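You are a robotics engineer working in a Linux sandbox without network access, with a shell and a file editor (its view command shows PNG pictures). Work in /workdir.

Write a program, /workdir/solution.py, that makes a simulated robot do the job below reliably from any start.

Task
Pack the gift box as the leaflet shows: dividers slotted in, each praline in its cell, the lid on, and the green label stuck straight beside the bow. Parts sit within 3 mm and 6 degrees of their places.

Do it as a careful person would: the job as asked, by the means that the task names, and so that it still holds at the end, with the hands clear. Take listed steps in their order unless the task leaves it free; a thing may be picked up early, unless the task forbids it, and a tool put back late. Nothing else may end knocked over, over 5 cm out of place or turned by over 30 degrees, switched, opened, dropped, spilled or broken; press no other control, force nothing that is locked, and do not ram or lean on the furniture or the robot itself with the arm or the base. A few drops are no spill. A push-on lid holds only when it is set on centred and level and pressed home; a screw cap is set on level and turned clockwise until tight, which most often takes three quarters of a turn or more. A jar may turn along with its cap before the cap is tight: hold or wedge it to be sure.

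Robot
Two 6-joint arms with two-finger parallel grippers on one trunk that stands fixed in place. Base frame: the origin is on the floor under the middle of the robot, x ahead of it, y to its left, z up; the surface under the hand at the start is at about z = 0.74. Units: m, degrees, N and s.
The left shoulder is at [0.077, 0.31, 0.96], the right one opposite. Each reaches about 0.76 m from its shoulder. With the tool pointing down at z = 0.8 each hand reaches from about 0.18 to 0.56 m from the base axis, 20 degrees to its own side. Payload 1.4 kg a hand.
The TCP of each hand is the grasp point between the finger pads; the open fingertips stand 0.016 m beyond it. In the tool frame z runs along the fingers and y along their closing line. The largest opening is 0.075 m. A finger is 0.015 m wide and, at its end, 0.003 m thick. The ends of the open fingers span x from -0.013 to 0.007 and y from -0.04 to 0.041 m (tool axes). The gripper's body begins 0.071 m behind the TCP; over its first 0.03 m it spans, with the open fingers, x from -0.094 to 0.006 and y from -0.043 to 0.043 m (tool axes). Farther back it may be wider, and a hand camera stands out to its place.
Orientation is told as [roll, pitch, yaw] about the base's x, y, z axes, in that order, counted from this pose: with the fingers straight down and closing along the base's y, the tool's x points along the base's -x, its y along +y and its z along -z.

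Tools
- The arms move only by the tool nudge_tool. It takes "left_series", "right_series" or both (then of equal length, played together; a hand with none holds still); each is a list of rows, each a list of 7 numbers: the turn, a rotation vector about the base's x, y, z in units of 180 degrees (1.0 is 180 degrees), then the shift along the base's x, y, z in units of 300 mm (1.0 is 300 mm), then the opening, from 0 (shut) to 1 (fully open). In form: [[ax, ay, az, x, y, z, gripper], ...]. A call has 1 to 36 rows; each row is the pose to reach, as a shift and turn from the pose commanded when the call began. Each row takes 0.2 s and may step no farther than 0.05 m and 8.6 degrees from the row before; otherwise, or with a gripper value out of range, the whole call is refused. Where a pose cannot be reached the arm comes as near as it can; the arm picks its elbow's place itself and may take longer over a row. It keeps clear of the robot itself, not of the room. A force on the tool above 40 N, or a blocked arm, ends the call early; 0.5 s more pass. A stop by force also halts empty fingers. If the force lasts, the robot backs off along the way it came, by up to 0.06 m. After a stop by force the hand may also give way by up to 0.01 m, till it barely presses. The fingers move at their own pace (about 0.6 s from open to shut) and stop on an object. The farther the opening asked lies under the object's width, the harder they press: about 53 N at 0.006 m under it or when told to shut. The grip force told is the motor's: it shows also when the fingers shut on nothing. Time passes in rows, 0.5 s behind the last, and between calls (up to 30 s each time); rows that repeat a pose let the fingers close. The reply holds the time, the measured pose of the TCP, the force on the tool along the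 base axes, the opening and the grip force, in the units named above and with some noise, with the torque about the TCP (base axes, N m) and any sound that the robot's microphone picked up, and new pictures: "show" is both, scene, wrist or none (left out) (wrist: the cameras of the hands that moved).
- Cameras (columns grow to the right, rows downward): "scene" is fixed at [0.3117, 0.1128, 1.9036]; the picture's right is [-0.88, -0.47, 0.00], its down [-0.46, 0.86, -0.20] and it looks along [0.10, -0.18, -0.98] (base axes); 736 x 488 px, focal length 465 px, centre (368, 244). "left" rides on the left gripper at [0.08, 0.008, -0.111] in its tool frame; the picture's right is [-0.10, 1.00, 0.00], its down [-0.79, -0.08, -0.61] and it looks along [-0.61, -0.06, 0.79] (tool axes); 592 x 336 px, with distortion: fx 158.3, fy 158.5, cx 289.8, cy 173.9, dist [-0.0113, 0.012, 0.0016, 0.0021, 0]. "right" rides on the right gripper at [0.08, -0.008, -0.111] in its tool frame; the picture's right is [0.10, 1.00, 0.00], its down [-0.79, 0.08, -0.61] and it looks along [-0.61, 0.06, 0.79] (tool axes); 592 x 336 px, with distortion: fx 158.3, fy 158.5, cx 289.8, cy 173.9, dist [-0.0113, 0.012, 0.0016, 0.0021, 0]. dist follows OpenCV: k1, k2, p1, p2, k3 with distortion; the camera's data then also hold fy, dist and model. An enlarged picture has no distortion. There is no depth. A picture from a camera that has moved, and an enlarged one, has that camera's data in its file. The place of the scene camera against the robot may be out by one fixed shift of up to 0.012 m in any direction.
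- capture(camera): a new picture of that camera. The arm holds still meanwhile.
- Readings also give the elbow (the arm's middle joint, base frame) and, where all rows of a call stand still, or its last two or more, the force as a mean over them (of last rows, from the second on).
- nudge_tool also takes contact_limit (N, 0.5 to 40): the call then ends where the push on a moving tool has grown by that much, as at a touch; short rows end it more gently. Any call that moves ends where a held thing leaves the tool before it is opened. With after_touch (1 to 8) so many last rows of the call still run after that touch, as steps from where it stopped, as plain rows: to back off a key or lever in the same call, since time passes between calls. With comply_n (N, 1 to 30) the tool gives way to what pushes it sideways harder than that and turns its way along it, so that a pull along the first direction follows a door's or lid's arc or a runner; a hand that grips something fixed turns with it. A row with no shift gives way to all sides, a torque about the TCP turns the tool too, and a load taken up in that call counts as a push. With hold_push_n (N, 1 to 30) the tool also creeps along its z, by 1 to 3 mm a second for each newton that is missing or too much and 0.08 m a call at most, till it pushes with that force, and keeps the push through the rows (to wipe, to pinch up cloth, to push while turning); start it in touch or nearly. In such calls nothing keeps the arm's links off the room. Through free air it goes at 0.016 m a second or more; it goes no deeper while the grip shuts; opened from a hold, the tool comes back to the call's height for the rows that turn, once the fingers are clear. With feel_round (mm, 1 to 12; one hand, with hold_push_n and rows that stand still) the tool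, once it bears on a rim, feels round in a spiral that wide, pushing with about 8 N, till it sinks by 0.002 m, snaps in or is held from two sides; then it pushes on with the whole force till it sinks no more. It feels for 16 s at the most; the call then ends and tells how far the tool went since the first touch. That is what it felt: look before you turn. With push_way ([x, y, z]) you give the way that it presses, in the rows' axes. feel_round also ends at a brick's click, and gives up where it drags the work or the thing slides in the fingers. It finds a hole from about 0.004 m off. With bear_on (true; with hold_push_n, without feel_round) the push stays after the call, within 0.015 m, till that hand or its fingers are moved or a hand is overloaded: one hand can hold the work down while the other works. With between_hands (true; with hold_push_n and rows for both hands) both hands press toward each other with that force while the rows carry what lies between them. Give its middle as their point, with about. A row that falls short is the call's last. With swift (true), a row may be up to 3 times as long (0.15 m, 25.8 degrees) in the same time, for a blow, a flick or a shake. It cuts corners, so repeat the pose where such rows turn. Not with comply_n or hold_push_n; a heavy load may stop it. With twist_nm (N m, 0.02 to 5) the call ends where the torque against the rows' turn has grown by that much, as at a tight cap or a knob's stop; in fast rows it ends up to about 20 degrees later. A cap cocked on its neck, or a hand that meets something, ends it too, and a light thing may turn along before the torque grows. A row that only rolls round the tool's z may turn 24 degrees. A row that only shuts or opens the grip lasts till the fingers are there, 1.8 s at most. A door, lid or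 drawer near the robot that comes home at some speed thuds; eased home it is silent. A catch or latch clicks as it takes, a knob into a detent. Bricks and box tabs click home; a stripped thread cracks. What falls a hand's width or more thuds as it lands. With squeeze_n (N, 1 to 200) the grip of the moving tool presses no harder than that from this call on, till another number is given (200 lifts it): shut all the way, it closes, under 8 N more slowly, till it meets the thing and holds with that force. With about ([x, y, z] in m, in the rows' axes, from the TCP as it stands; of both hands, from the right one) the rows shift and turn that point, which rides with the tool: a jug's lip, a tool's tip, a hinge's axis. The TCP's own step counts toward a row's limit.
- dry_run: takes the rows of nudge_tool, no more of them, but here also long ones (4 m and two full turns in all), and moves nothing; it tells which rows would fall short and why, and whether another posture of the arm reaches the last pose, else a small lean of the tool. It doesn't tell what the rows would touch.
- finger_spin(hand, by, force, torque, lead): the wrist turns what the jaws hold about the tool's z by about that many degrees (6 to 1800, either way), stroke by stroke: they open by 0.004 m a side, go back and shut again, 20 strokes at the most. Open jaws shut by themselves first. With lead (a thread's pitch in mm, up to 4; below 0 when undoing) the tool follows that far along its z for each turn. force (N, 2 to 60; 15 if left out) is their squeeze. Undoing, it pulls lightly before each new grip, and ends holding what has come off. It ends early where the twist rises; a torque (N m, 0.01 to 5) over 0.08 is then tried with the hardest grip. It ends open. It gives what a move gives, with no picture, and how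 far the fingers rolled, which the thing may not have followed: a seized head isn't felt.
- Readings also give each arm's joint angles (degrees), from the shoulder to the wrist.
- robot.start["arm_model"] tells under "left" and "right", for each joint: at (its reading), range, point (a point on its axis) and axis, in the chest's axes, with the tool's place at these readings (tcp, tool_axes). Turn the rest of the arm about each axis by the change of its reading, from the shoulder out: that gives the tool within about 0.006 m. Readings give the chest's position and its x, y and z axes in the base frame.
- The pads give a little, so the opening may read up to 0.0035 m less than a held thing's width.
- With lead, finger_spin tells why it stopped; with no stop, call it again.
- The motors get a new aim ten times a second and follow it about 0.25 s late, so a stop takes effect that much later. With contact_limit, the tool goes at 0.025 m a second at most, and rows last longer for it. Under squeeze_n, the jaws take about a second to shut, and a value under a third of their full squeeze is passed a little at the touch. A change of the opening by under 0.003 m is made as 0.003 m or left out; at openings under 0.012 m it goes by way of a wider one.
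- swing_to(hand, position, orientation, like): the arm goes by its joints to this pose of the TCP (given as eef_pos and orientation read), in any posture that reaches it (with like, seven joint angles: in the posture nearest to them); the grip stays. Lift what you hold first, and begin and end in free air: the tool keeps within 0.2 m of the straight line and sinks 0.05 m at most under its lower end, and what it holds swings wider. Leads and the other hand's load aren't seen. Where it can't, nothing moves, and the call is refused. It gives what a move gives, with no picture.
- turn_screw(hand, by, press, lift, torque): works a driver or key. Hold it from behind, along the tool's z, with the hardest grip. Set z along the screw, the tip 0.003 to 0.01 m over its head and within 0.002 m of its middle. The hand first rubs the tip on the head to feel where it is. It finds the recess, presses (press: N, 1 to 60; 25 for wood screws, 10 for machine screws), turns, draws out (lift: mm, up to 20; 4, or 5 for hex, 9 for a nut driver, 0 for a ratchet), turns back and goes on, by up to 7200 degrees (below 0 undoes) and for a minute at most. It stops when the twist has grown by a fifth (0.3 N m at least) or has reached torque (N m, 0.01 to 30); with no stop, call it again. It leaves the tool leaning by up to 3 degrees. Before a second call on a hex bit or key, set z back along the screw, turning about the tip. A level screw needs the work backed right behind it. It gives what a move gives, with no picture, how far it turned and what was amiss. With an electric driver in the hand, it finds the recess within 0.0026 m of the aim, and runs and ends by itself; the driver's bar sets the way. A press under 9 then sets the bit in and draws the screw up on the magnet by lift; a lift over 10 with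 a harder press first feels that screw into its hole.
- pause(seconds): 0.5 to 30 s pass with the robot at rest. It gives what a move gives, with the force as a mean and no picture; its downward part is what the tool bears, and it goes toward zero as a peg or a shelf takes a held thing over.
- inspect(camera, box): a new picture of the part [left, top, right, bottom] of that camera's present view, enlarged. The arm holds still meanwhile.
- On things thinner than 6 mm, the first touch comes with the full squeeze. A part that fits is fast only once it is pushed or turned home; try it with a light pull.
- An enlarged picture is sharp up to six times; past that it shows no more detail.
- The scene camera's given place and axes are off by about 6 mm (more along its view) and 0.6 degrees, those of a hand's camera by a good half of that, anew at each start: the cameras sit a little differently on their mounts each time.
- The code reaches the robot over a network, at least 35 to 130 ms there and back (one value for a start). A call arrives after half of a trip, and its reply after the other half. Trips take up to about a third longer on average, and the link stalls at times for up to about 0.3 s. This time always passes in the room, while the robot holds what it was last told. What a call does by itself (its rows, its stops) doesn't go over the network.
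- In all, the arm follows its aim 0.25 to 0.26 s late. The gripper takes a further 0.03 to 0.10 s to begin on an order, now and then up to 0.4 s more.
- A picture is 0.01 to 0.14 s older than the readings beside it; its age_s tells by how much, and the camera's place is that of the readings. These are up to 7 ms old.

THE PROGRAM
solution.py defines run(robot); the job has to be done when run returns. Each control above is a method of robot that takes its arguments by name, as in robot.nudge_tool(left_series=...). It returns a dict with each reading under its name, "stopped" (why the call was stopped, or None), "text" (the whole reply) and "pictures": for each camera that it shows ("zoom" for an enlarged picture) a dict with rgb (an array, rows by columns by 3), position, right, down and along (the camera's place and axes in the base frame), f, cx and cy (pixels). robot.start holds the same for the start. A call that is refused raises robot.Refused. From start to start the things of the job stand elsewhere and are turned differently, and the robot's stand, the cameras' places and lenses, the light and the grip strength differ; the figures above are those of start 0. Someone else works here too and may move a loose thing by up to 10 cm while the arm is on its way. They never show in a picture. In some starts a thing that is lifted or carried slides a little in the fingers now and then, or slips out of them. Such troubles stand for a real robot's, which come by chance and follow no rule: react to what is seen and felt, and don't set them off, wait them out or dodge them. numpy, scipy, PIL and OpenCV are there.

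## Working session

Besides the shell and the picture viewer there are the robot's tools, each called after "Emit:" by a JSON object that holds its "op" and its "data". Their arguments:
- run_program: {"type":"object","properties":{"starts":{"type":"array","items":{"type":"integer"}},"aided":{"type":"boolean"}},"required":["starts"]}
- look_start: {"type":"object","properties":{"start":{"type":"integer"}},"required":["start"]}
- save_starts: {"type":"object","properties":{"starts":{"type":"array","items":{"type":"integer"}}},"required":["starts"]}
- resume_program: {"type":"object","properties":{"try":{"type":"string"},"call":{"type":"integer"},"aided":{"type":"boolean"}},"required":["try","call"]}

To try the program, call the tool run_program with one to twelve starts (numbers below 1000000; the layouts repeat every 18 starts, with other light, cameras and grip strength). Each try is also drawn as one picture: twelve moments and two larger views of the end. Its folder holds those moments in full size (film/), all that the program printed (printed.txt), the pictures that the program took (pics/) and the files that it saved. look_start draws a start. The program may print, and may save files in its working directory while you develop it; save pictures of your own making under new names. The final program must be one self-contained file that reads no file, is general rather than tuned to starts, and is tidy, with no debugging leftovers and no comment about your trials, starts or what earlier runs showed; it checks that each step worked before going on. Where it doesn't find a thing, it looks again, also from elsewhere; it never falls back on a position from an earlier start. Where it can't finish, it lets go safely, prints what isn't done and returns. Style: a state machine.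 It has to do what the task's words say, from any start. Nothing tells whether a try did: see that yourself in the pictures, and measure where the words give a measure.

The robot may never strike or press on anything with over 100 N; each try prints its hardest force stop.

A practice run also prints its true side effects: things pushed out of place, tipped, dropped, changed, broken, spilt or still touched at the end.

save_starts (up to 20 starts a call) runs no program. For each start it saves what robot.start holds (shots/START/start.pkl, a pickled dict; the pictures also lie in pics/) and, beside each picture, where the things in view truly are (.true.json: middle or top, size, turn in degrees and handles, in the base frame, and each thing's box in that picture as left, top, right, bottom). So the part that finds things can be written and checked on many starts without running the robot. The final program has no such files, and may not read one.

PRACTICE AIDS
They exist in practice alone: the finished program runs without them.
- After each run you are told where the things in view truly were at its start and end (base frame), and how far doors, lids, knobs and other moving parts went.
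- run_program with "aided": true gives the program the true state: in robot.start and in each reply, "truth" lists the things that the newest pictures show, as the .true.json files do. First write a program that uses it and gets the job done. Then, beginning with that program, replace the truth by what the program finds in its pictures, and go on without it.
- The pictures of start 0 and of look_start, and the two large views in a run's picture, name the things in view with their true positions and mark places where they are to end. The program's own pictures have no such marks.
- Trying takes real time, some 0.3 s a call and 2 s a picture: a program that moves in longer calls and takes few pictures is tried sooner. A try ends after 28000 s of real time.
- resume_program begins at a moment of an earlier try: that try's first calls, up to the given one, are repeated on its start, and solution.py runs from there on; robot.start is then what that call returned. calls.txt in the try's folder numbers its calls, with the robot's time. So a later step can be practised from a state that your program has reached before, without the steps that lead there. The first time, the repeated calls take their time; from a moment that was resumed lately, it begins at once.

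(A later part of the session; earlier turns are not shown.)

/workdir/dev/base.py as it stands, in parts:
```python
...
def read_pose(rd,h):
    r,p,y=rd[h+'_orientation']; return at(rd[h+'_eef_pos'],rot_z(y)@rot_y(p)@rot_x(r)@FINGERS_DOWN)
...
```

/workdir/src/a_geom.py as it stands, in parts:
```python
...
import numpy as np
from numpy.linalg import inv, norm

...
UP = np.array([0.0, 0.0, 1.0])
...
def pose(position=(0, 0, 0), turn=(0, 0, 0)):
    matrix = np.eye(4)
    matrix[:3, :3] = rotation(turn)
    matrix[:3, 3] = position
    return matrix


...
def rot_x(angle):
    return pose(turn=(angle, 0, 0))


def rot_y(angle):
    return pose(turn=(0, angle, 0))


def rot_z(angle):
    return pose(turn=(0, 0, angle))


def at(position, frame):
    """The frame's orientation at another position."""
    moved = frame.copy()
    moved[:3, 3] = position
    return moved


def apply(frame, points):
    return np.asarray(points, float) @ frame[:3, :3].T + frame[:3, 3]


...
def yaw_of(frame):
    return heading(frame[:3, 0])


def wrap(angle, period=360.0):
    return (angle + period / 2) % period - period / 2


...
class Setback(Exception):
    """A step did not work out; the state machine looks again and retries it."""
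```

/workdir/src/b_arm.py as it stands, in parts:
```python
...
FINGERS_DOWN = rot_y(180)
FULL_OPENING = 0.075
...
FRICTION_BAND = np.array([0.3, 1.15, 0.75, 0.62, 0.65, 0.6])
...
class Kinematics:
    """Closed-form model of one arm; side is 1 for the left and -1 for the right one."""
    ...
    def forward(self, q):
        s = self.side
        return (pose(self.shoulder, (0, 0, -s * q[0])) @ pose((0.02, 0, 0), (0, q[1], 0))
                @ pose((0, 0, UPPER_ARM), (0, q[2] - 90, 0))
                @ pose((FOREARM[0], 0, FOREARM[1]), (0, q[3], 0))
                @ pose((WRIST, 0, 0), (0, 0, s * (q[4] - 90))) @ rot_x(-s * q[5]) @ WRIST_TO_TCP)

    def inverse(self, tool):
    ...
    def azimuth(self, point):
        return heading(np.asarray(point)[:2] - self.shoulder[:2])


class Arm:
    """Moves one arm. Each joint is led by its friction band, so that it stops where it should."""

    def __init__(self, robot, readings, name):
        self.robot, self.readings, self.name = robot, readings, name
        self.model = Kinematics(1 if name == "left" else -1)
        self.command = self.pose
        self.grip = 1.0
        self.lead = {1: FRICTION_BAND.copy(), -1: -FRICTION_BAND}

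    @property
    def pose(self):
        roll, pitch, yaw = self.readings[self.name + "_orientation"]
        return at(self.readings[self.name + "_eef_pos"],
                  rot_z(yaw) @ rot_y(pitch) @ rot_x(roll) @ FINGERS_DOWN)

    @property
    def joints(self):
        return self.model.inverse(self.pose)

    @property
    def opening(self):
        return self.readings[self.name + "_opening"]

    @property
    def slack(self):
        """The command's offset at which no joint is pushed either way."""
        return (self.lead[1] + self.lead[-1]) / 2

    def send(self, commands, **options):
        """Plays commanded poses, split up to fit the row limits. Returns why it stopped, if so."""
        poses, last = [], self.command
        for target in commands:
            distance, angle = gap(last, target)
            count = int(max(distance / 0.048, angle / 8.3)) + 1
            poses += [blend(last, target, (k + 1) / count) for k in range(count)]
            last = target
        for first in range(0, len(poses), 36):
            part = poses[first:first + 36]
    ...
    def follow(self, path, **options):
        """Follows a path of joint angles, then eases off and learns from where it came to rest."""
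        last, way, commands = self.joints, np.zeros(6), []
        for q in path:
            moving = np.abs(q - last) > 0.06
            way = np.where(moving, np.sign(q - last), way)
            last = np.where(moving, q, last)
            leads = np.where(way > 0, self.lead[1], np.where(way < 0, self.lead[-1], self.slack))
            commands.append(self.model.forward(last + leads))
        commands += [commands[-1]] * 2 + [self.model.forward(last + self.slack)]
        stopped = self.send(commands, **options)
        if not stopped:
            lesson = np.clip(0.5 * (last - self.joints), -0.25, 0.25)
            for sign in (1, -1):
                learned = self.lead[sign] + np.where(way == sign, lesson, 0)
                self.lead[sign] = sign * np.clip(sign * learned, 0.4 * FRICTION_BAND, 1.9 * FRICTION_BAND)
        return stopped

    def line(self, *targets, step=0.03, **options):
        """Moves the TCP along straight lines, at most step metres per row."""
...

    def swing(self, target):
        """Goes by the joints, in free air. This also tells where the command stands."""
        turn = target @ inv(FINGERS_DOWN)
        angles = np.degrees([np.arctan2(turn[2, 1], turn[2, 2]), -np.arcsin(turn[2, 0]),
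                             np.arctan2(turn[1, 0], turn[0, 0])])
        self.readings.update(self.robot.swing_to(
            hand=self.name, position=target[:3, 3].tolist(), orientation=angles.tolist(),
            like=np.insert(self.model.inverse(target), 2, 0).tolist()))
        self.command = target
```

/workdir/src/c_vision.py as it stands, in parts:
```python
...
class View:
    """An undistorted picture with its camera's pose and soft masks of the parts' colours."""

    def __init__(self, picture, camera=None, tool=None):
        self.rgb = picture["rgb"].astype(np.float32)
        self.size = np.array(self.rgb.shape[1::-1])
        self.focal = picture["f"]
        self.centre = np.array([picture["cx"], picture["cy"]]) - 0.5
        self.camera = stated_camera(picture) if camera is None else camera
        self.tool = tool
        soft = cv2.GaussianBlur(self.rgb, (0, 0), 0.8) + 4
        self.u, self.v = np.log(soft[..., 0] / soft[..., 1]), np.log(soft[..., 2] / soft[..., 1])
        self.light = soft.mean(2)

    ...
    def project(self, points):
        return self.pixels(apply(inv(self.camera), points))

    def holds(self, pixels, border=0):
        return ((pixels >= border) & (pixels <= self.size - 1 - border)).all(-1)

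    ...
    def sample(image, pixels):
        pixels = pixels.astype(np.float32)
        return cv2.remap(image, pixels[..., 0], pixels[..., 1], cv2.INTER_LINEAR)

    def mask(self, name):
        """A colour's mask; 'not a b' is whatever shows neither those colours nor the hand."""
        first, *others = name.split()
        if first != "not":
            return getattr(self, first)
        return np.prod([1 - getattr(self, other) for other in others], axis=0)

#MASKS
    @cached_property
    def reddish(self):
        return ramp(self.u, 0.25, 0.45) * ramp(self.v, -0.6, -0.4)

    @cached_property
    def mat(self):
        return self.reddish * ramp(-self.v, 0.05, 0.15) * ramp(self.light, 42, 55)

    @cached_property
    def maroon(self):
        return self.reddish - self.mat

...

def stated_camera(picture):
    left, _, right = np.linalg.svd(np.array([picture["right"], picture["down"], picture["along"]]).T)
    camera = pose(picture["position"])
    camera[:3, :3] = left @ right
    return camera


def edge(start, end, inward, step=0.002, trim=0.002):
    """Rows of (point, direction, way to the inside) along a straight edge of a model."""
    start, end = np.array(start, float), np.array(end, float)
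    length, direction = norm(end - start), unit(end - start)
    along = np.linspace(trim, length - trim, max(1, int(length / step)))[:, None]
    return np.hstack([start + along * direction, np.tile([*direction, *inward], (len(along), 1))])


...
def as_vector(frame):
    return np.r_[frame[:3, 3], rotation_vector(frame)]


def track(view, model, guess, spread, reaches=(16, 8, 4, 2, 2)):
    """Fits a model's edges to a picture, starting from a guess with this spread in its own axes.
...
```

```bash
cd /workdir && cat > src/d_parts.py <<'E'


# ---------------------------------------------------------------------------- the parts

TABLE = 0.74
BOX_LENGTH, BOX_WIDTH, BOX_HEIGHT, WALL, FLOOR, PITCH = 0.239, 0.082, 0.030, 0.003, 0.004, 0.039


def finger_edges(_eye):
    """The outline of the fully open fingertips, in the tool's frame."""
    rows = []
    for side in (-1, 1):
        y = FULL_OPENING / 2
        for start, end, inward, step in (
                ((0.006, y + 0.0034, 0.013), (0.006, y + 0.0068, -0.006), (0, -1, 0), 0.001),
                ((0.005, y, 0.0156), (-0.004, y, 0.0156), (0, 1, 0), 0.001),
                ((-0.0062, y, 0.0141), (-0.017, y, 0.0023), (0, 1, 0), 0.001),
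                ((0.006, y + 0.0016, 0.016), (0.006, y + 0.0024, 0.016), (0, 0, -1), 0.0004)):
            rows.append(edge(*np.array([start, end, inward]) * [1, side, 1], step, 0))
    return [(np.vstack(rows), "hand", "not hand")]


def box_edges(eye):
    """The box's outline, and the borders between its walls and its golden floor."""
    outer, inner, rim = [], [], UP * BOX_HEIGHT
    for k in range(4):
        out, along = rot_z(90 * k)[:3, :2].T
        a, b = np.roll([BOX_LENGTH / 2, BOX_WIDTH / 2], k)
        if eye @ out > a:
            outer.append(edge(out * a - along * b, out * a + along * b, UP))
        else:
            outer.append(edge(out * a - along * b + rim, out * a + along * b + rim, -out))
        a, b = a - WALL, b - WALL
        if eye @ out > a:
            inner.append(edge(out * a - along * b + rim, out * a + along * b + rim, out))
        else:
            rows = edge(out * a - along * b + UP * FLOOR, out * a + along * b + UP * FLOOR, UP)
            sight = rows[:, :3] + (eye - rows[:, :3]) * (BOX_HEIGHT - FLOOR) / (eye[2] - FLOOR)
            shown = (np.abs(sight[:, :2]) < [BOX_LENGTH / 2 - WALL, BOX_WIDTH / 2 - WALL]).all(1)
            inner.append(rows[shown & (np.abs(wrap(rows[:, :3] @ along, PITCH)) > 0.008)])
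    return [(np.vstack(outer), "maroon", "not maroon hand"), (np.vstack(inner), "reddish", "gold")]
E
cat > dev/c1.py <<'E'
exec(open('/workdir/dev/base.py').read())
from scipy.optimize import least_squares
for s in (7,15):
    L=pickle.load(open(f'/workdir/runs/005_start{s}/log.pkl','rb'));st=pickle.load(open(f'/workdir/shots/{s}/start.pkl','rb'))
    D={'left':[],'right':[]};K={h:Kinematics(1 if h=='left' else -1) for h in D}
    for h in D:
        M=inv(read_pose(st,h))@stated_camera(st['pictures'][h]);es=[e for e in L if e['cam']==h]
        v=View(es[0]['pic'],M);f=track(v,finger_edges,np.eye(4),[.005]*3+[.3]*3,(24,12,6,3,2));Mt=inv(f.pose)@M
        print(s,h,'mount',as_vector(f.pose)*([1e3]*3+[1]*3),f.share,[np.round(apply(track(View(e['pic'],Mt),finger_edges,np.eye(4),[.002]*3+[.01]*3,(6,3,2)).pose,[0,0,0])*1e3,1).tolist() for e in es[1:5]], es[0]['read'][h+'_opening'])
        for e in es:
            b=[t for t in (e['truth'] or []) if 'box' in t['name']]
            if not b: continue
            b=b[0];B=pose([*b['centre'][:2],TABLE],[0,0,b['yaw']]);tool=stated_camera(e['pic'])@inv(M)
            v=View(e['pic'],tool@Mt);t0=time.time();f=track(v,box_edges,B,[.015]*3+[4]*3,(30,16,8,4,2,2))
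            D[h].append((K[h].inverse(tool),inv(tool)@f.pose,f.covariance,B,f.hits))
    pickle.dump(D,open(f'/workdir/tmp/D{s}.pkl','wb'))
    for h in D:
        def fit(data):
            def res(x):
                o=[x[:6]/2,x[6:]/[.0004,.0004,.4]]
                for q,S,C,B,n in data:
                    e=as_vector(inv(K[h].forward(q+x[:6])@S)@B@pose([x[6],x[7],0],[0,0,x[8]]));o.append(np.linalg.solve(np.linalg.cholesky(C+np.diag([.0007]*3+[.2]*3)**2),e))
                return np.concatenate(o)
            return least_squares(res,np.zeros(9),x_scale=[1]*6+[.001,.001,1],loss='soft_l1',f_scale=2)
        r=fit(D[h]);print(h,len(D[h]),r.x[:6],np.sqrt(np.mean(r.fun**2)),[d[4] for d in D[h]])
        for q,S,C,B,n in D[h]:
            T=K[h].forward(q+r.x[:6]);print('   ',np.round(q),as_vector(inv(B)@T@S)*([1e3]*3+[1]*3),(T-K[h].forward(q))[:3,3]*1e3)
E
python3 dev/c1.py
```

```text
7 left mount [ 5.72  3.74 -2.41 -0.01  0.03  0.01] 0.9666666666666667 [[-0.1, -0.0, 0.0], [-0.3, -0.1, 0.2], [0.2, 0.1, 0.1], [-0.1, -0.0, 0.2]] 0.075
7 right mount [-0.5  -0.5  -3.51 -0.12  0.03  0.1 ] 0.9555555555555556 [[0.0, -0.0, -0.1], [0.0, -0.0, -0.1], [-0.0, -0.0, -0.0], [0.1, 0.0, 0.2]] 0.075
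left 14 [-0.47  1.12 -0.97  2.92  0.35 -2.27] 2.450375568495325 [312, 212, 190, 214, 200, 283, 278, 274, 240, 152, 232, 370, 323, 267]
    [ 53.  43.  67.  64.  98. -31.] [-8.77  1.14 -0.87 -0.24 -0.46  0.34] [-0.38 10.37 -2.43]
    [ 36.  30. 102.  33.  84. -70.] [-0.75 -4.69 -4.11 -1.07 -0.99  1.8 ] [-2.99  8.39 -4.96]
    [49. 42. 80. 55. 81. 10.] [-8.36 -3.01 -1.56 -0.77  0.36  0.44] [-1.6  10.83 -2.56]
    [ 37.  37.  93.  37.  76. -74.] [-0.54 -3.42 -4.24 -0.67  0.42 -0.43] [-2.93  8.6  -5.64]
    [ 35.  44.  77.  40.  76. -93.] [-5.12 -2.1  -7.64 -0.78  0.26  0.34] [-3.11  8.47 -7.69]
    [ 48.  58.  38.  81. 100. -48.] [-10.01   1.84  -0.91  -0.25  -0.27   0.64] [-1.57 10.54 -3.01]
    [ 50.  41.  76.  59. 101. -22.] [-5.1  -2.35 -1.18 -1.09 -0.4   0.54] [-1.02 10.39 -1.8 ]
    [ 52.  49.  61.  64. 101. -38.] [-8.5   0.23 -0.14 -0.06 -0.48  0.18] [-0.7  10.52 -2.97]
    [ 50.  45.  77.  56. 100. -61.] [-1.88 -0.9  -2.91 -1.08  0.02  0.34] [-1.14  9.48 -2.72]
    [42. 51. 68. 61. 87. 52.] [-13.14   0.87   0.76   0.5   -0.24   0.84] [-4.26 11.3  -3.15]
    [44. 31. 98. 45. 86. -3.] [-5.29 -5.52 -2.9  -1.44  0.13 -0.04] [-2.36 10.11 -2.17]
    [ 60.  54.  54.  69. 104.  79.] [-5.95 -0.3   0.52  0.98 -0.5   0.45] [-1.4  12.95 -4.58]
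    [44. 46. 71. 60. 87.  6.] [-7.03  0.1   0.29 -0.74 -0.17  0.44] [-2.65 11.03 -2.62]
    [ 43.  19. 117.  18.  92. -79.] [-4.57 -0.25 -2.38 -0.79 -1.67  2.42] [-1.43  7.66 -6.15]
right 14 [ 0.69 -1.29  1.01 -1.03  1.61  2.47] 1.653190197927653 [420, 365, 303, 376, 321, 340, 311, 358, 309, 364, 371, 417, 291, 442]
    [ 40.  17. 117.  38.  87.  -5.] [ 1.85  0.32 -0.31  0.26 -0.36  0.13] [-0.33  0.89  2.52]
    [ 30.   7. 133.  23.  90. -55.] [ 0.78  0.48 -1.92 -0.08 -0.82 -0.41] [-0.96 -0.49  3.27]
    [34. 35. 90. 46. 76. 82.] [-2.3   1.7   2.96 -0.61  0.56  0.66] [0.9  2.03 3.32]
    [ 23.  13. 124.  34.  80. -59.] [ 0.52  1.26 -0.46  0.11 -0.31  0.33] [-0.91 -0.52  2.87]
    [ 16.  19. 113.  37.  77. -60.] [-3.17  1.71 -0.73  0.15  0.15  0.25] [-1.23  0.14  3.51]
    [ 35.  19. 115.  33. 101. -56.] [ 3.42 -0.17 -1.24 -0.09 -0.25  0.35] [-1.29  0.29  4.99]
    [ 39.  28. 103.  46.  95.  65.] [-1.74  0.94  2.22  0.28  0.73  0.5 ] [1.63 1.82 3.19]
    [ 33.  22. 113.  29.  95. -79.] [ 2.57  0.26  0.56  0.4  -0.54  0.28] [-1.32 -0.19  5.55]
    [ 24.  22. 102.  53.  84. -40.] [-1.48  0.43  0.73  0.33  0.   -0.19] [-0.84  0.43  3.22]
    [ 39.  10. 139.  -3.  90.  90.] [ 0.8   2.16 -0.36  0.81  0.2   0.41] [1.13 0.67 5.05]
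    [ 21.  21. 109.  44.  76. -82.] [ 1.02  1.08 -0.3   0.37  0.48  1.18] [-1.13 -0.6   3.67]
    [ 34.  17. 116.  43.  96.   9.] [ 0.21 -0.03 -1.25  0.17 -0.26 -0.03] [0.34 1.06 2.29]
    [ 45.   3. 137.  25. 107. -16.] [ 2.23  1.84 -3.01 -0.04 -0.73  0.05] [-0.28  0.39  2.73]
    [ 15.  -1. 145.   9.  76. -95.] [ 0.4   3.17 -2.52  0.16 -0.13  0.46] [-1.52 -1.52  2.63]
15 left mount [ 0.14 -0.78  3.77 -0.18 -0.    0.13] 0.8555555555555555 [[0.0, 0.0, 0.1], [0.1, 0.0, -0.0], [0.1, 0.0, -0.0], [0.0, 0.0, 0.1]] 0.0749
15 right mount [-1.5   0.31  1.13  0.05 -0.04 -0.11] 1.0 [[-0.0, 0.0, -0.1], [-0.0, 0.0, -0.0], [-0.0, 0.0, -0.1], [-0.1, 0.1, 0.0]] 0.0749
left 14 [ 0.62 -0.31  0.95 -1.02  2.5   2.14] 1.8042227161055846 [229, 321, 249, 311, 242, 203, 370, 201, 319, 314, 308, 326, 114, 328]
    [ 58.  42.  70.  66. 103. -44.] [ 2.71  0.63 -0.52  1.14 -0.17 -0.7 ] [0.56 0.87 0.71]
    [ 53.  37.  81.  61.  85. -13.] [ 1.17 -1.93  0.09 -0.18  0.15 -0.03] [ 0.79  1.34 -2.12]
    [ 51.  46.  72.  59.  82. -86.] [-0.84  2.38 -1.71  0.88  0.47 -0.4 ] [ 0.75  2.59 -0.7 ]
    [ 63.  53.  52.  75. 103. -78.] [ 2.33 -0.33 -0.2   0.18 -0.14 -0.28] [0.86 0.6  1.75]
    [ 58.  38.  88.  48.  96. -20.] [ 1.08 -2.62  0.59  0.02 -0.26  0.17] [ 0.57  1.44 -0.58]
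    [ 49.  25. 113.  19.  89. -86.] [-2.14  1.57 -2.82  0.72  0.55 -0.2 ] [-0.28  4.   -0.05]
    [61. 41. 72. 60. 99. -5.] [ 0.33  0.17 -0.07 -0.39  0.06 -0.39] [ 0.81  0.29 -0.88]
    [ 63.  28. 110.  35. 105. -56.] [-1.19  2.22  0.51 -0.76 -0.08 -0.77] [0.57 2.82 1.35]
    [43. 38. 91. 46. 75. 49.] [ 1.12 -2.87 -0.76 -0.13  0.1   0.19] [ 0.78  1.05 -4.59]
    [ 55.  53.  56.  70.  87. -17.] [ 0.58  1.02  0.69 -0.09 -0.19 -0.61] [ 0.72  0.4  -1.58]
    [ 65.  43.  78.  52. 105. -66.] [-0.45  1.42  2.9   0.16 -0.01 -0.61] [0.24 1.68 1.57]
    [56. 58. 51. 70. 83.  2.] [-0.35 -1.67  0.68 -0.03  0.26  0.13] [ 0.76 -0.07 -2.5 ]
    [ 56.  37.  87.  52.  99. -58.] [-1.87 -0.23 -0.32 -0.73  0.73 -0.13] [0.4  2.05 0.75]
    [ 52.  36.  85.  44.  88. -92.] [-3.56  4.24 -5.75  3.15  1.83  0.33] [ 0.35  2.92 -0.13]
right 14 [-0.47  1.47 -1.67  2.32  0.29 -0.96] 1.779178100230607 [446, 132, 312, 300, 245, 272, 368, 252, 241, 310, 206, 303, 432, 371]
    [ 28. -12. 150.  24.  88. -57.] [ 6.42  1.76  1.52 -0.31 -0.03  0.85] [ 0.2  -3.31  0.73]
    [ 34.  19. 115.  38.  76.  82.] [ 0.11  2.52  2.92 -0.58  2.63 -1.53] [ 0.85 -3.91 -2.9 ]
    [ 21.  -3. 142.  34.  80. -62.] [ 1.65 -0.44  0.21 -0.32  0.19 -0.13] [-0.11 -3.26  0.74]
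    [ 11.   4. 131.  34.  76. -65.] [ 0.84  2.57 -1.35 -0.02  0.04 -0.46] [-0.47 -3.59 -0.64]
    [ 35.   4. 134.  28. 100. -57.] [-0.07  1.02  0.42 -0.2   0.51 -0.37] [ 0.91 -3.55 -0.29]
    [ 33.   4. 135.  25.  95. -79.] [-0.53  0.73  0.25  0.35  0.22 -0.16] [ 0.97 -3.46 -1.44]
    [ 22.   5. 123.  50.  84. -43.] [ 0.33  2.53 -1.09 -0.07 -0.01 -0.81] [-0.14 -3.74  1.06]
    [ 18.   5. 128.  42.  78. -85.] [-1.99  1.83 -0.23  0.71 -0.22 -0.07] [-0.21 -3.43 -0.37]
    [   6.  -19.  157.   19.   72. -104.] [-0.93  1.45  1.83 -0.08  0.38 -0.28] [-0.34 -2.74 -0.6 ]
    [ 25.  10. 117.  54.  80.  36.] [-1.68  2.71 -0.7  -0.08  0.39 -0.94] [ 0.02 -3.82  0.79]
    [ 37.  26. 106.  46.  92. -55.] [ 0.58  1.32 -0.9   0.36  0.14  0.2 ] [ 0.71 -4.51 -1.36]
    [ 11.  20. 113.  48.  77. -89.] [ 0.89  4.36 -0.53  0.91 -0.28  0.5 ] [-0.94 -3.77 -1.31]
    [ 32.   8. 126.  41.  93. -12.] [-0.65  0.84  0.18 -0.33  0.01 -0.55] [ 0.39 -4.03  0.77]
    [  6. -30. 162.  25.  78. -70.] [-0.67  0.84  2.42 -0.15 -0.29  0.39] [-1.41 -2.81  1.44]
```

```bash
cd /workdir && cat > dev/c2.py <<'E'
exec(open('/workdir/dev/base.py').read())
from scipy.optimize import least_squares
for s in (7,15):
    D=pickle.load(open(f'/workdir/tmp/D{s}.pkl','rb'));K={h:Kinematics(1 if h=='left' else -1) for h in D}
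    for h in D:
        def lever(q):
            U=lambda q: apply(K[h].forward(q),[-.035,0,-.11])[2]
            return np.array([-(U(q+d)-U(q-d))/np.radians(.02) for d in np.eye(6)*.01])
        data=[(*d,lever(d[0]),inv(np.linalg.cholesky(d[2]+np.diag([.0005]*3+[.15]*3)**2))) for d in D[h]]
        for name,sg in dict(off=[0,0,0,0,0,0],mrot=[0,.35,0,0,0,0],mount=[.004,.35,0,0,0,0],flex=[0,.35,8,0,0,0],lash=[0,.35,0,.6,0,0],base=[0,.35,0,0,.005,0],ripple=[0,.35,0,0,0,.02],all=[.004,.35,8,.6,.005,.02]).items():
            S0=np.r_[[2]*6,.0004,.0004,.4,[sg[0]]*3,[sg[1]]*3,[sg[2]]*6,[sg[3]]*6,[sg[4]]*3,[sg[5]]*6];act=S0>0;qm=np.mean([d[0] for d in data],0)
            def full(y): x=np.zeros(len(S0));x[act]=y*S0[act];return x
            def errs(y):
                x=full(y);return [as_vector(inv(pose(x[27:30])@K[h].forward(q+x[:6]+x[15:21]*lv+x[21:27]*np.tanh(lv/.004)+x[30:36]*(q-qm))@pose(x[9:12],x[12:15])@S)@B@pose([x[6],x[7],0],[0,0,x[8]])) for q,S,C,B,n,lv,W in data]
            res=lambda y: np.concatenate([y]+[d[6]@e for d,e in zip(data,errs(y))])
            r=least_squares(res,np.zeros(act.sum()),loss='soft_l1',f_scale=2,max_nfev=30);x=full(r.x)
            print(s,h,name,'cost %.0f'%r.cost,'med',np.median(np.abs(errs(r.x)),0)*([1e3]*3+[1]*3),'off',x[:6],*[x[a:a+n]*k for a,n,k,on in ((9,3,1e3,sg[0]),(12,3,1,sg[1]),(15,6,1,sg[2]),(21,6,1,sg[3]),(27,3,1e3,sg[4]),(30,6,100,sg[5])) if on])
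E
python3 dev/c2.py; python3 -c "
import pickle
L=pickle.load(open('/workdir/runs/005_start7/log.pkl','rb'));print([round(e['pic']['f']) for e in L])"
```

```text
7 left off cost 186 med [2.15 0.95 1.72 0.84 0.41 0.16] off [-0.36  0.65 -0.1   2.55  0.29 -1.98]
7 left mrot cost 177 med [1.6  1.48 1.81 0.83 0.29 0.15] off [-0.28  0.39  0.35  2.37  0.19 -3.58] [-0.1   0.07 -1.35]
7 left mount cost 138 med [1.37 2.13 1.44 0.57 0.25 0.18] off [-0.59  0.85  0.32  1.62  0.16 -2.31] [-2.28  1.7  -3.8 ] [0.03 0.48 0.05]
7 left flex cost 150 med [1.97 1.84 1.56 0.65 0.47 0.15] off [-0.61  0.9   3.62  3.02  0.04 -3.63] [-0.25  0.3  -1.1 ] [ -0.     1.17 -20.98  29.13   7.2   -1.51]
7 left lash cost 169 med [1.43 1.56 1.55 0.7  0.3  0.15] off [-0.38  0.5   0.02  2.41  0.18 -3.04] [-0.12  0.17 -0.81] [ 0.    0.04  0.    0.2   0.13 -0.14]
7 left base cost 114 med [1.05 1.02 1.29 0.74 0.29 0.21] off [ 0.01  1.12  1.19  1.13  0.25 -3.09] [-0.2   0.05 -0.96] [11.69 -3.45  9.53]
7 left ripple cost 122 med [1.2  1.25 1.48 0.66 0.6  0.22] off [-0.77  2.59 -3.7   4.29  0.01 -3.34] [-0.32  0.21 -0.97] [-3.07  2.24  2.01 -1.22 -1.68 -0.21]
7 left all cost 83 med [1.1  1.18 1.53 0.53 0.32 0.18] off [-0.33  4.    1.48  1.77  0.1  -2.39] [-0.88  1.25 -3.98] [-0.11  0.34  0.06] [ 0.   -5.58 -8.81  5.58 -1.43 -0.37] [ 0.    0.26  0.13  0.08  0.01 -0.21] [ 6.39 -0.85  4.21] [-2.11  0.81 -0.91 -1.56 -1.08 -0.23]
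7 right off cost 141 med [1.45 0.57 1.1  0.26 0.37 0.2 ] off [ 0.75 -1.21  0.95 -1.1   1.63  2.53]
7 right mrot cost 122 med [1.45 0.36 0.91 0.32 0.29 0.2 ] off [ 0.82 -0.87  0.58 -0.87  1.8   2.48] [-0.21 -0.4   0.19]
7 right mount cost 89 med [0.8  0.57 0.83 0.21 0.28 0.19] off [ 0.75 -0.24  1.07 -2.    1.78  2.58] [-0.52 -0.21 -5.66] [-0.24 -0.22  0.07]
7 right flex cost 78 med [0.71 0.22 0.63 0.18 0.28 0.17] off [ 0.79 -3.16  4.47 -1.16  1.84  2.73] [-0.24 -0.17 -0.09] [  0.     6.18 -15.21  14.89  21.3    2.97]
7 right lash cost 106 med [0.86 0.49 1.   0.25 0.24 0.15] off [ 0.75 -0.97  0.71 -0.93  1.73  2.52] [-0.1  -0.33  0.1 ] [ 0.   -0.09  0.06  0.08  0.24  0.15]
7 right base cost 86 med [0.96 0.4  0.54 0.25 0.32 0.2 ] off [ 0.52  0.61  0.33 -2.    1.77  2.33] [-0.21 -0.39  0.22] [-5.2  -1.21  6.82]
7 right ripple cost 77 med [0.69 0.3  0.48 0.14 0.3  0.18] off [ 0.77 -1.12  0.68 -0.58  1.83  2.47] [-0.18 -0.39  0.12] [ 0.14  4.47  1.75  0.07 -2.12 -0.03]
7 right all cost 53 med [0.76 0.43 0.41 0.18 0.25 0.15] off [ 0.67  0.35 -0.05 -0.65  1.84  2.64] [-1.02  0.15  0.88] [-0.2  -0.18  0.07] [ 0.    0.55 -3.66 -5.2   9.91  0.35] [-0.    0.03 -0.   -0.01  0.09  0.37] [-7.86 -4.12  3.11] [-0.05  1.72  1.05 -1.33  0.27  0.21]
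15 left off cost 140 med [1.03 1.58 0.59 0.28 0.17 0.33] off [ 0.64 -0.32  0.99 -1.04  2.48  2.24]
15 left mrot cost 127 med [1.27 1.12 0.59 0.28 0.34 0.29] off [ 0.68 -0.63  1.4  -1.42  2.39  2.24] [ 0.06  0.49 -0.09]
15 left mount cost 121 med [1.17 1.03 0.49 0.21 0.31 0.31] off [ 0.72 -0.24  1.27 -1.62  2.44  2.17] [ 1.38  0.07 -2.32] [ 0.06  0.38 -0.06]
15 left flex cost 120 med [1.18 1.16 0.31 0.37 0.3  0.27] off [ 0.65 -1.51  3.5  -1.26  2.34  2.26] [0.   0.5  0.01] [ 0.    2.32 -9.5   8.88 -2.42  6.36]
15 left lash cost 117 med [1.22 0.84 0.54 0.24 0.24 0.19] off [ 0.65 -0.4   0.99 -1.17  2.33  2.12] [-0.02  0.36 -0.07] [ 0.   -0.03  0.09  0.09 -0.03  0.63]
15 left base cost 123 med [1.14 1.25 0.56 0.32 0.33 0.3 ] off [ 0.56 -0.25  1.89 -2.19  2.37  2.28] [ 0.02  0.48 -0.01] [-0.51 -0.95  5.09]
15 left ripple cost 106 med [1.03 1.33 0.41 0.26 0.2  0.24] off [ 0.61 -0.47  0.97 -1.08  2.28  2.37] [0.01 0.55 0.06] [-1.47  1.57  0.6  -0.64 -1.57 -0.33]
15 left all cost 95 med [0.7  0.79 0.51 0.21 0.22 0.22] off [ 0.51  1.32  0.92 -1.54  2.32  2.09] [ 1.17 -0.39 -1.39] [ 0.03  0.44 -0.05] [-0.   -2.57 -1.38 -2.85  5.73  0.13] [-0.    0.11  0.08  0.07 -0.16  0.33] [-1.69  0.22  3.43] [-1.82  1.39 -0.12 -1.22 -2.13  0.07]
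15 right off cost 135 med [0.67 0.69 0.61 0.32 0.2  0.37] off [-0.38  1.19 -1.33  2.23  0.3  -0.8 ]
15 right mrot cost 133 med [0.67 0.77 0.6  0.26 0.17 0.37] off [-0.42  1.01 -1.16  2.11  0.2  -0.6 ] [-0.06  0.19 -0.14]
15 right mount cost 129 med [0.81 0.73 0.6  0.26 0.19 0.37] off [-0.5   0.94 -0.91  1.85  0.14 -0.61] [-0.86  0.24 -0.62] [-0.06  0.37 -0.02]
15 right flex cost 106 med [0.96 0.73 0.35 0.19 0.14 0.38] off [-0.74  2.21 -1.19  2.13 -0.15 -0.57] [ 0.24  0.4  -0.14] [ 0.   -2.85 -2.4   9.64  5.05  3.59]
15 right lash cost 108 med [0.7  0.46 0.41 0.13 0.18 0.4 ] off [-0.49  1.04 -1.28  2.23  0.03 -1.12] [0.21 0.32 0.13] [ 0.    0.09 -0.11  0.29  0.06  0.56]
15 right base cost 112 med [0.85 0.81 0.35 0.25 0.15 0.37] off [ 0.14  0.42 -0.04  1.5   0.15  0.17] [ 0.01  0.28 -0.44] [ 7.78 -0.65  1.61]
15 right ripple cost 91 med [0.69 0.61 0.47 0.2  0.15 0.23] off [-0.71  1.54 -1.8   2.24 -0.19 -0.53] [0.29 0.5  0.08] [-1.64 -1.12  0.   -1.18 -1.55 -0.71]
15 right all cost 75 med [0.6  0.35 0.39 0.16 0.13 0.23] off [ 0.06  0.5  -0.92  2.39 -0.15 -0.19] [-0.6  -0.    1.95] [ 0.31  0.56 -0.01] [-0.    0.36 -0.91  3.6   1.14 -0.38] [ 0.    0.04 -0.08  0.16 -0.24 -0.19] [ 5.08 -3.06  0.48] [-1.13  0.32  0.75  0.13 -3.99 -0.77]
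[315, 315, 315, 315, 315, 315, 315, 315, 315, 315, 315, 315, 315, 315, 315, 315, 315, 315, 315, 315, 315, 315, 315, 315, 315, 315, 315, 315, 553, 2248]
```

```bash
cd /workdir
python3 - <<'E'
p='/workdir/src/b_arm.py';s=open(p).read()
old=s[s.index("class Arm:"):s.index("    @property\n    def opening")]
new='''class Arm:
    """Moves one arm. Each joint is led by its friction band, so that it stops where it should.

    Poses and joint angles are the readings corrected by the joints' calibrated offsets.
    """

    def __init__(self, robot, readings, name):
        self.robot, self.readings, self.name = robot, readings, name
        self.model = Kinematics(1 if name == "left" else -1)
        self.offsets = np.zeros(6)
        self.command = self.reading
        self.lens = readings["pictures"][name]
        self.stated_mount = self.mount = inv(self.reading) @ stated_camera(self.lens)
        self.grip = min(1.0, self.opening / FULL_OPENING)
        self.lead = {1: FRICTION_BAND.copy(), -1: -FRICTION_BAND}

    @property
    def reading(self):
        roll, pitch, yaw = self.readings[self.name + "_orientation"]
        return at(self.readings[self.name + "_eef_pos"],
                  rot_z(yaw) @ rot_y(pitch) @ rot_x(roll) @ FINGERS_DOWN)

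    @property
    def joints(self):
        return self.model.inverse(self.reading) + self.offsets

    @property
    def pose(self):
        return self.model.forward(self.joints)

'''
s=s.replace(old,new)
s=s.replace("                self.command = self.pose\n","                self.command = self.reading\n")
s=s.replace("self.model.forward(last + leads)","self.model.forward(last + leads - self.offsets)").replace("self.model.forward(last + self.slack)","self.model.forward(last + self.slack - self.offsets)")
old=s[s.index("    def swing("):]
new='''    def swing(self, target):
        """Goes by the joints, in free air. This also tells where the command stands."""
        joints = self.model.inverse(target) - self.offsets
        command = self.model.forward(joints)
        turn = command @ inv(FINGERS_DOWN)
        angles = np.degrees([np.arctan2(turn[2, 1], turn[2, 2]), -np.arcsin(turn[2, 0]),
                             np.arctan2(turn[1, 0], turn[0, 0])])
        self.readings.update(self.robot.swing_to(
            hand=self.name, position=command[:3, 3].tolist(), orientation=angles.tolist(),
            like=np.insert(joints, 2, 0).tolist()))
        self.command = command

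    def open_to(self, width, **options):
        self.grip = float(np.clip(width / FULL_OPENING, 0, 1))
        self.send([self.command], **options)

    def facing(self, point, tilt, turn=0.0):
        """The tool at a point, leaning away from the shoulder and rolled round its own axis."""
        return at(point, rot_z(self.model.azimuth(point)) @ rot_y(-tilt) @ rot_z(turn) @ FINGERS_DOWN)

    def look(self, points, border=0.01):
        """An enlarged picture of the hand camera that takes in these points."""
        seen = apply(inv(self.pose @ self.mount), points).reshape(-1, 3)
        depth = np.maximum(seen[:, 2:], 0.05)
        pixels = seen[:, :2] / depth * self.lens["f"] + [self.lens["cx"], self.lens["cy"]]
        size, margin = np.array(self.lens["rgb"].shape[1::-1]), border * self.lens["f"] / depth
        low, high = (pixels - margin).min(0), (pixels + margin).max(0)
        half = size / 2 * np.clip(((high - low) / size).max(), 1 / 5, 0.9)
        middle = np.clip((low + high) / 2, half, size - half)
        box = np.r_[middle - half, middle + half].round().astype(int).tolist()
        picture = self.robot.inspect(camera=self.name, box=box)["pictures"]["zoom"]
        joints = self.model.inverse(stated_camera(picture) @ inv(self.stated_mount)) + self.offsets
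        tool = self.model.forward(joints)
        return View(picture, tool @ self.mount, tool)
'''
s=s.replace(old,new)
open(p,'w').write(s)
p='/workdir/src/c_vision.py';s=open(p).read()
s=s.replace("        self.tool = tool\n","        self.tool = tool\n        NOTE_VIEW(self, picture)  #DEV\n")
s+='''

def search(views, pattern, area, yaws=(0,), cell=0.002):
    """Where a flat pattern shows best on the table: (score, pose) of each peak, best first.

    The pattern lists (colour, height, weight, region(x, y)); area is (x0, x1, y0, y1).
    """
    radius, layers = pattern
    x, y = np.meshgrid(np.arange(area[0] - radius, area[1] + radius, cell),
                       np.arange(area[2] - radius, area[3] + radius, cell), indexing="ij")
    maps = []
    for colour, height, _, _ in layers:
        shown, seen = 0, 0
        for view in views:
            pixels = view.project(np.stack([x, y, np.full_like(x, height)], -1))
            clear = view.holds(pixels) * view.sample(view.clear, pixels)
            shown, seen = shown + clear * view.sample(view.mask(colour), pixels), seen + clear
        maps.append((shown / np.maximum(seen, 1)).astype(np.float32))
    steps = np.arange(-int(radius / cell), int(radius / cell) + 1) * cell
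    u, v = np.meshgrid(steps, steps, indexing="ij")
    scores = []
    for yaw in np.radians(yaws):
        local = u * np.cos(yaw) + v * np.sin(yaw), v * np.cos(yaw) - u * np.sin(yaw)
        regions = [region(*local).astype(np.float32) for _, _, _, region in layers]
        scores.append(sum(cv2.filter2D(image, -1, region * layer[2] / region.sum())
                          for image, region, layer in zip(maps, regions, layers)))
    best, way = np.max(scores, axis=0), np.argmax(scores, axis=0)
    best *= (x >= area[0]) & (x <= area[1]) & (y >= area[2]) & (y <= area[3])
    peaks = []
    for _ in range(6):
        k = np.unravel_index(best.argmax(), best.shape)
        peaks.append((float(best[k]), pose((x[k], y[k], TABLE), UP * yaws[way[k]])))
        best[np.hypot(x - x[k], y - y[k]) < 0.022] = 0
    return peaks


def within(length, width, x0=0.0, y0=0.0):
    return lambda x, y: (np.abs(x - x0) <= length / 2) & (np.abs(y - y0) <= width / 2)


def band(length, width, thickness):
    outer, inner = within(length, width), within(length - 2 * thickness, width - 2 * thickness)
    return lambda x, y: outer(x, y) & ~inner(x, y)


def ring(inner, outer):
    return lambda x, y: (np.hypot(x, y) >= inner) & (np.hypot(x, y) <= outer)


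def around(point, radius):
    return point[0] - radius, point[0] + radius, point[1] - radius, point[1] + radius
'''
s=s.replace('''

def stated_camera(''','''
    @cached_property
    def clear(self):
        """What the camera's own hand does not hide."""
        clear = np.ones(self.rgb.shape[:2], np.float32)
        for body in hand_bodies(self.opening) if self.tool is not None else ():
            cv2.fillConvexPoly(clear, cv2.convexHull(self.project(apply(self.tool, body)).astype(np.int32)), 0)
        return clear


def stated_camera(''')
s=s.replace("camera=None, tool=None):","camera=None, tool=None, opening=FULL_OPENING):").replace("        self.tool = tool\n","        self.tool, self.opening = tool, opening\n")
open(p,'w').write(s)
p='/workdir/src/b_arm.py';s=open(p).read()
s=s.replace("return View(picture, tool @ self.mount, tool)","return View(picture, tool @ self.mount, tool, self.opening)")
open(p,'w').write(s)
p='/workdir/src/d_parts.py';s=open(p).read()
s=s.replace('''def finger_edges(''','''def hand_bodies(opening):
    """Corner points of the convex pieces of the two fingers, in the tool's frame."""
    def section(z, back, thickness):
        return [(x, opening / 2 + y, z) for x in (0.006, back) for y in (0, thickness)]
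    levels = section(0.016, -0.005, 0.003), section(-0.011, -0.03, 0.008), section(-0.05, -0.08, 0.021)
    return [np.array(a + b) * [1, side, 1] for side in (-1, 1) for a, b in zip(levels, levels[1:])]


def finger_edges(''')
s+='''

BOX_PATTERN = 0.14, [("maroon", TABLE + BOX_HEIGHT, 1.0, band(BOX_LENGTH, BOX_WIDTH, 0.005)),
                     ("maroon", TABLE + BOX_HEIGHT, -0.5, within(0.2, 0.02)),
                     ("gold", TABLE + 0.015, 0.3, within(0.2, 0.05))]
BOX_CORNERS = np.array([(x * BOX_LENGTH / 2, y * BOX_WIDTH / 2, z * BOX_HEIGHT)
                        for x in (-1, 1) for y in (-1, 1) for z in (0, 1)])
'''
open(p,'w').write(s)
E
cat > src/e_calib.py <<'E'


# ---------------------------------------------------------------------------- calibration

WORK_AREA = (0.2, 0.82, -0.7, 0.52)
TRAVEL_HEIGHT = 0.88
FINGERTIPS = np.array([(0.006, y, z) for y in (-0.045, 0.045) for z in (0.016, -0.012)])


def calibrate_mount(arm):
    """Finds the camera's true place on the hand from the look of the open fingertips."""
    view = arm.look(apply(arm.pose, FINGERTIPS))
    fit = track(view, finger_edges, view.tool, [0.005] * 3 + [0.3] * 3, (30, 16, 8, 4, 2))
    if fit.share < 0.7:
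        raise Setback("the fingertips are not seen clearly")
    arm.mount = inv(fit.pose) @ view.camera


def calibrate_joints(arm, sightings, box, box_spread):
    """Finds the joint offsets with which all sightings agree on one box that stands on the table.

    A sighting is (joint readings, the box in the tool's frame, covariance).
    Returns the box's pose and how far the typical sighting is off it.
    """
    scale = np.r_[0.8, 1.5, 1.5, 2, 2, 2, box_spread]
    whiteners = [inv(np.linalg.cholesky(covariance + np.diag([0.001] * 3 + [0.25] * 3) ** 2))
                 for _, _, covariance in sightings]

    def box_at(x):
        return box @ pose((x[6], x[7], 0), UP * x[8])

    def errors(x):
        return np.array([as_vector(inv(arm.model.forward(q + x[:6]) @ seen) @ box_at(x)) for q, seen, _ in sightings])

    def misses(y):
        return np.concatenate([y] + [white @ error for white, error in zip(whiteners, errors(y * scale))])
    x = least_squares(misses, np.zeros(9), loss="soft_l1", f_scale=2, max_nfev=30).x * scale
    arm.offsets = x[:6]
    return box_at(x), float(np.sort(norm(errors(x)[:, :3], axis=1))[-2])
E
sed -i 's/^from numpy.linalg import inv, norm/from numpy.linalg import inv, norm\nfrom scipy.optimize import least_squares/' src/a_geom.py
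cat > dev/trace.py <<'E'


# ---- dev only
import pickle, time
np.set_printoptions(precision=2, suppress=True, linewidth=200)
VIEWS = []; COUNT = [0]
def NOTE_VIEW(view, picture):
    view.index = len(VIEWS); VIEWS.append(0)
    pickle.dump(dict(pic={k: v for k, v in picture.items()}, camera=view.camera, tool=view.tool, opening=view.opening), open('v%03d.pkl' % view.index, 'wb'))
def TRACE(view, points, found, misses, seen):
    im = view.rgb[:, :, ::-1].astype(np.uint8).copy()
    for q, m in zip(found, misses): im[int(round(q[1])), int(round(q[0]))] = (0, 255, 0) if abs(m) < .9 else (255, 0, 255)
    COUNT[0] += 1; cv2.imwrite('t%03d_%03d.jpg' % (view.index, COUNT[0]), im, [1, 93])
def V(T): return np.round(as_vector(T) * ([1e3] * 3 + [1] * 3), 1).tolist()
def LOG(*a): print('[%d]' % (len(VIEWS) - 1), *a)
E
cat >> dev/base.py <<'E'
def NOTE_VIEW(v,p): pass
def LOG(*a): pass
def V(T): return np.round(as_vector(T)*([1e3]*3+[1]*3),1).tolist()
def load(run,k):
    d=pickle.load(open(glob.glob('/workdir/runs/%s*/v%03d.pkl'%(run,k))[0],'rb'));return View(d['pic'],d['camera'],d['tool'],d['opening'])
E
cat > build.sh <<'E'
#!/bin/bash
# build.sh [exp.py ...] = dev build ; build.sh final = clean build
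cd /workdir
if [ "$1" = final ]; then cat src/*.py | grep -v '#DEV$' | grep -v '^#MASKS' > solution.py; else cat src/*.py dev/trace.py $@ > solution.py; fi
python3 -m py_compile solution.py && rm -rf __pycache__
E
cat > dev/e5.py <<'E'

def viewpoint(arm, target, tilt, turn, in_tool):
    for extra in range(0, 60, 3):
        tool = arm.facing(target, tilt + extra, turn)
        tool = at(target - tool[:3, :3] @ in_tool, tool)
        if arm.model.margin(tool) > 15 and apply(tool, (0.09, 0, -0.12))[0] > 0.17: return tool
def find_box(view, area):
    score, guess = search([view], BOX_PATTERN, area, np.arange(0, 180, 4), 0.003)[0]
    fit = track(view, box_edges, guess, [0.015] * 3 + [4] * 3, (24, 12, 6, 3, 2))
    LOG('box %.2f %.2f' % (score, fit.share), V(guess), V(fit.pose))
    return fit
def run(robot):
    rd = dict(robot.start); arms = {n: Arm(robot, rd, n) for n in ('right', 'left')}; L, R = arms['left'], arms['right']
    for a in (L, R):
        a.swing(a.facing((0.3, 0.44 * a.model.side, 1.0), 15)); a.open_to(FULL_OPENING)
        try: calibrate_mount(a)
        except Setback as e: print(e)
        LOG(V(a.mount @ inv(a.stated_mount)))
    View(robot.capture(camera='scene')['pictures']['scene'])
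    R.line(R.facing((0.32, -0.14, 1.0), 5), step=.045)
    box = find_box(R.look([(x, y, TABLE) for x in (.24, .6) for y in (-.35, .1)]), WORK_AREA).pose
    for a, spread in ((R, (.03, .03, 5)), (L, (.003, .003, .5))):
        S = []
        for tilt, turn, d in ((5, 0, .16), (30, -60, .16), (0, 70, .18), (30, 50, .22), (0, -50, .24)):
            a.line(viewpoint(a, box[:3, 3], tilt, turn, (0.035, 0, d)), step=.045)
            v = a.look(apply(box, BOX_CORNERS), .03); f = find_box(v, around(box[:3, 3], .12))
            S.append((a.model.inverse(v.tool) - a.offsets, inv(v.tool) @ f.pose, f.covariance))
        flat = pose((*S and box[:2, 3], TABLE), UP * yaw_of(box))
        S = [(q, s if abs(wrap(yaw_of(a.model.forward(q) @ s) - yaw_of(flat))) < 90 else s @ rot_z(180), c) for q, s, c in S]
        box, off = calibrate_joints(a, S, flat, spread); LOG('cal', a.offsets, V(box), '%.1f' % (off * 1e3))
        for p, t in (([(.33, -.12), (.33, -.45), (.45, -.3)] if a is R else [(.3, .05), (.3, .3), (.48, .1), (.48, .33)]), 8),:
            for xy in p:
                a.line(at((*xy, 1.0), rot_y(-t - 8 * (xy[0] > .4)) @ FINGERS_DOWN), step=.045)
                a.look(apply(a.pose, [(x, y, .26) for x in (.12, -.14) for y in (-.27, .27)]), 0)
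        a.line(a.facing((0.3, 0.44 * a.model.side, 1.0), 15), step=.045)
    print(rd['time_s'])
E
./build.sh dev/e5.py
```

```text
  File "solution.py", line 656
    flat = pose((*S and box[:2, 3], TABLE), UP * yaw_of(box))
                    ^^^
SyntaxError: invalid syntax
```

Emit:
{"op": "run_program", "data": {"starts": [4]}}

```text
start 4: the program crashed; ended at 0 s after 0 calls; force stops 0; side effects: none; picture: runs/009_start4/film.png
truly, at the start (base frame, m): praline box middle [0.536, -0.131, 0.756], turned 92.0 degrees; long divider middle [0.512, -0.485, 0.752], turned -114.0 degrees; short divider middle [0.477, -0.36, 0.752], turned -24.0 degrees; short divider middle [0.457, -0.406, 0.752], turned -24.0 degrees; short divider middle [0.436, -0.451, 0.752], turned -24.0 degrees; short divider middle [0.416, -0.497, 0.752], turned -24.0 degrees; short divider middle [0.396, -0.543, 0.752], turned -24.0 degrees; dark dome praline middle [0.415, 0.138, 0.751], turned 0.0 degrees; dark dome praline middle [0.433, -0.02, 0.751], turned -58.0 degrees; white nut praline middle [0.789, 0.172, 0.749], turned -41.0 degrees; white nut praline middle [0.66, 0.181, 0.754], turned 38.0 degrees; square milk praline middle [0.418, 0.275, 0.75], turned 101.0 degrees; square milk praline middle [0.52, 0.194, 0.755], turned -121.0 degrees; pink fluted praline middle [0.595, 0.102, 0.756], turned -90.0 degrees; pink fluted praline middle [0.595, 0.045, 0.756], turned -90.0 degrees; green pistachio praline middle [0.715, 0.138, 0.75], turned -19.0 degrees
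truly, at the end (base frame, m): praline box middle [0.536, -0.131, 0.756], turned 92.0 degrees; long divider middle [0.512, -0.485, 0.752], turned -114.0 degrees; short divider middle [0.477, -0.36, 0.752], turned -24.0 degrees; short divider middle [0.457, -0.406, 0.752], turned -24.0 degrees; short divider middle [0.436, -0.451, 0.752], turned -24.0 degrees; short divider middle [0.416, -0.497, 0.752], turned -24.0 degrees; short divider middle [0.396, -0.543, 0.752], turned -24.0 degrees; dark dome praline middle [0.415, 0.138, 0.751], turned 0.0 degrees; dark dome praline middle [0.433, -0.02, 0.751], turned -58.0 degrees; white nut praline middle [0.789, 0.172, 0.749], turned -41.0 degrees; white nut praline middle [0.66, 0.181, 0.754], turned 38.0 degrees; square milk praline middle [0.418, 0.275, 0.75], turned 101.0 degrees; square milk praline middle [0.52, 0.194, 0.755], turned -121.0 degrees; pink fluted praline middle [0.595, 0.102, 0.756], turned -90.0 degrees; pink fluted praline middle [0.595, 0.045, 0.756], turned -90.0 degrees; green pistachio praline middle [0.715, 0.138, 0.75], turned -19.0 degrees
Traceback (most recent call last):
  File "solution.py", line 656
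    flat = pose((*S and box[:2, 3], TABLE), UP * yaw_of(box))
                    ^^^
SyntaxError: invalid syntax
```

```bash
cd /workdir && sed -i 's/(\*S and box\[:2, 3\], TABLE)/(*box[:2, 3], TABLE)/' dev/e5.py && ./build.sh dev/e5.py && python3 -m pyflakes solution.py 2>&1 | head
```

```text
python3.13: No module named pyflakes
```

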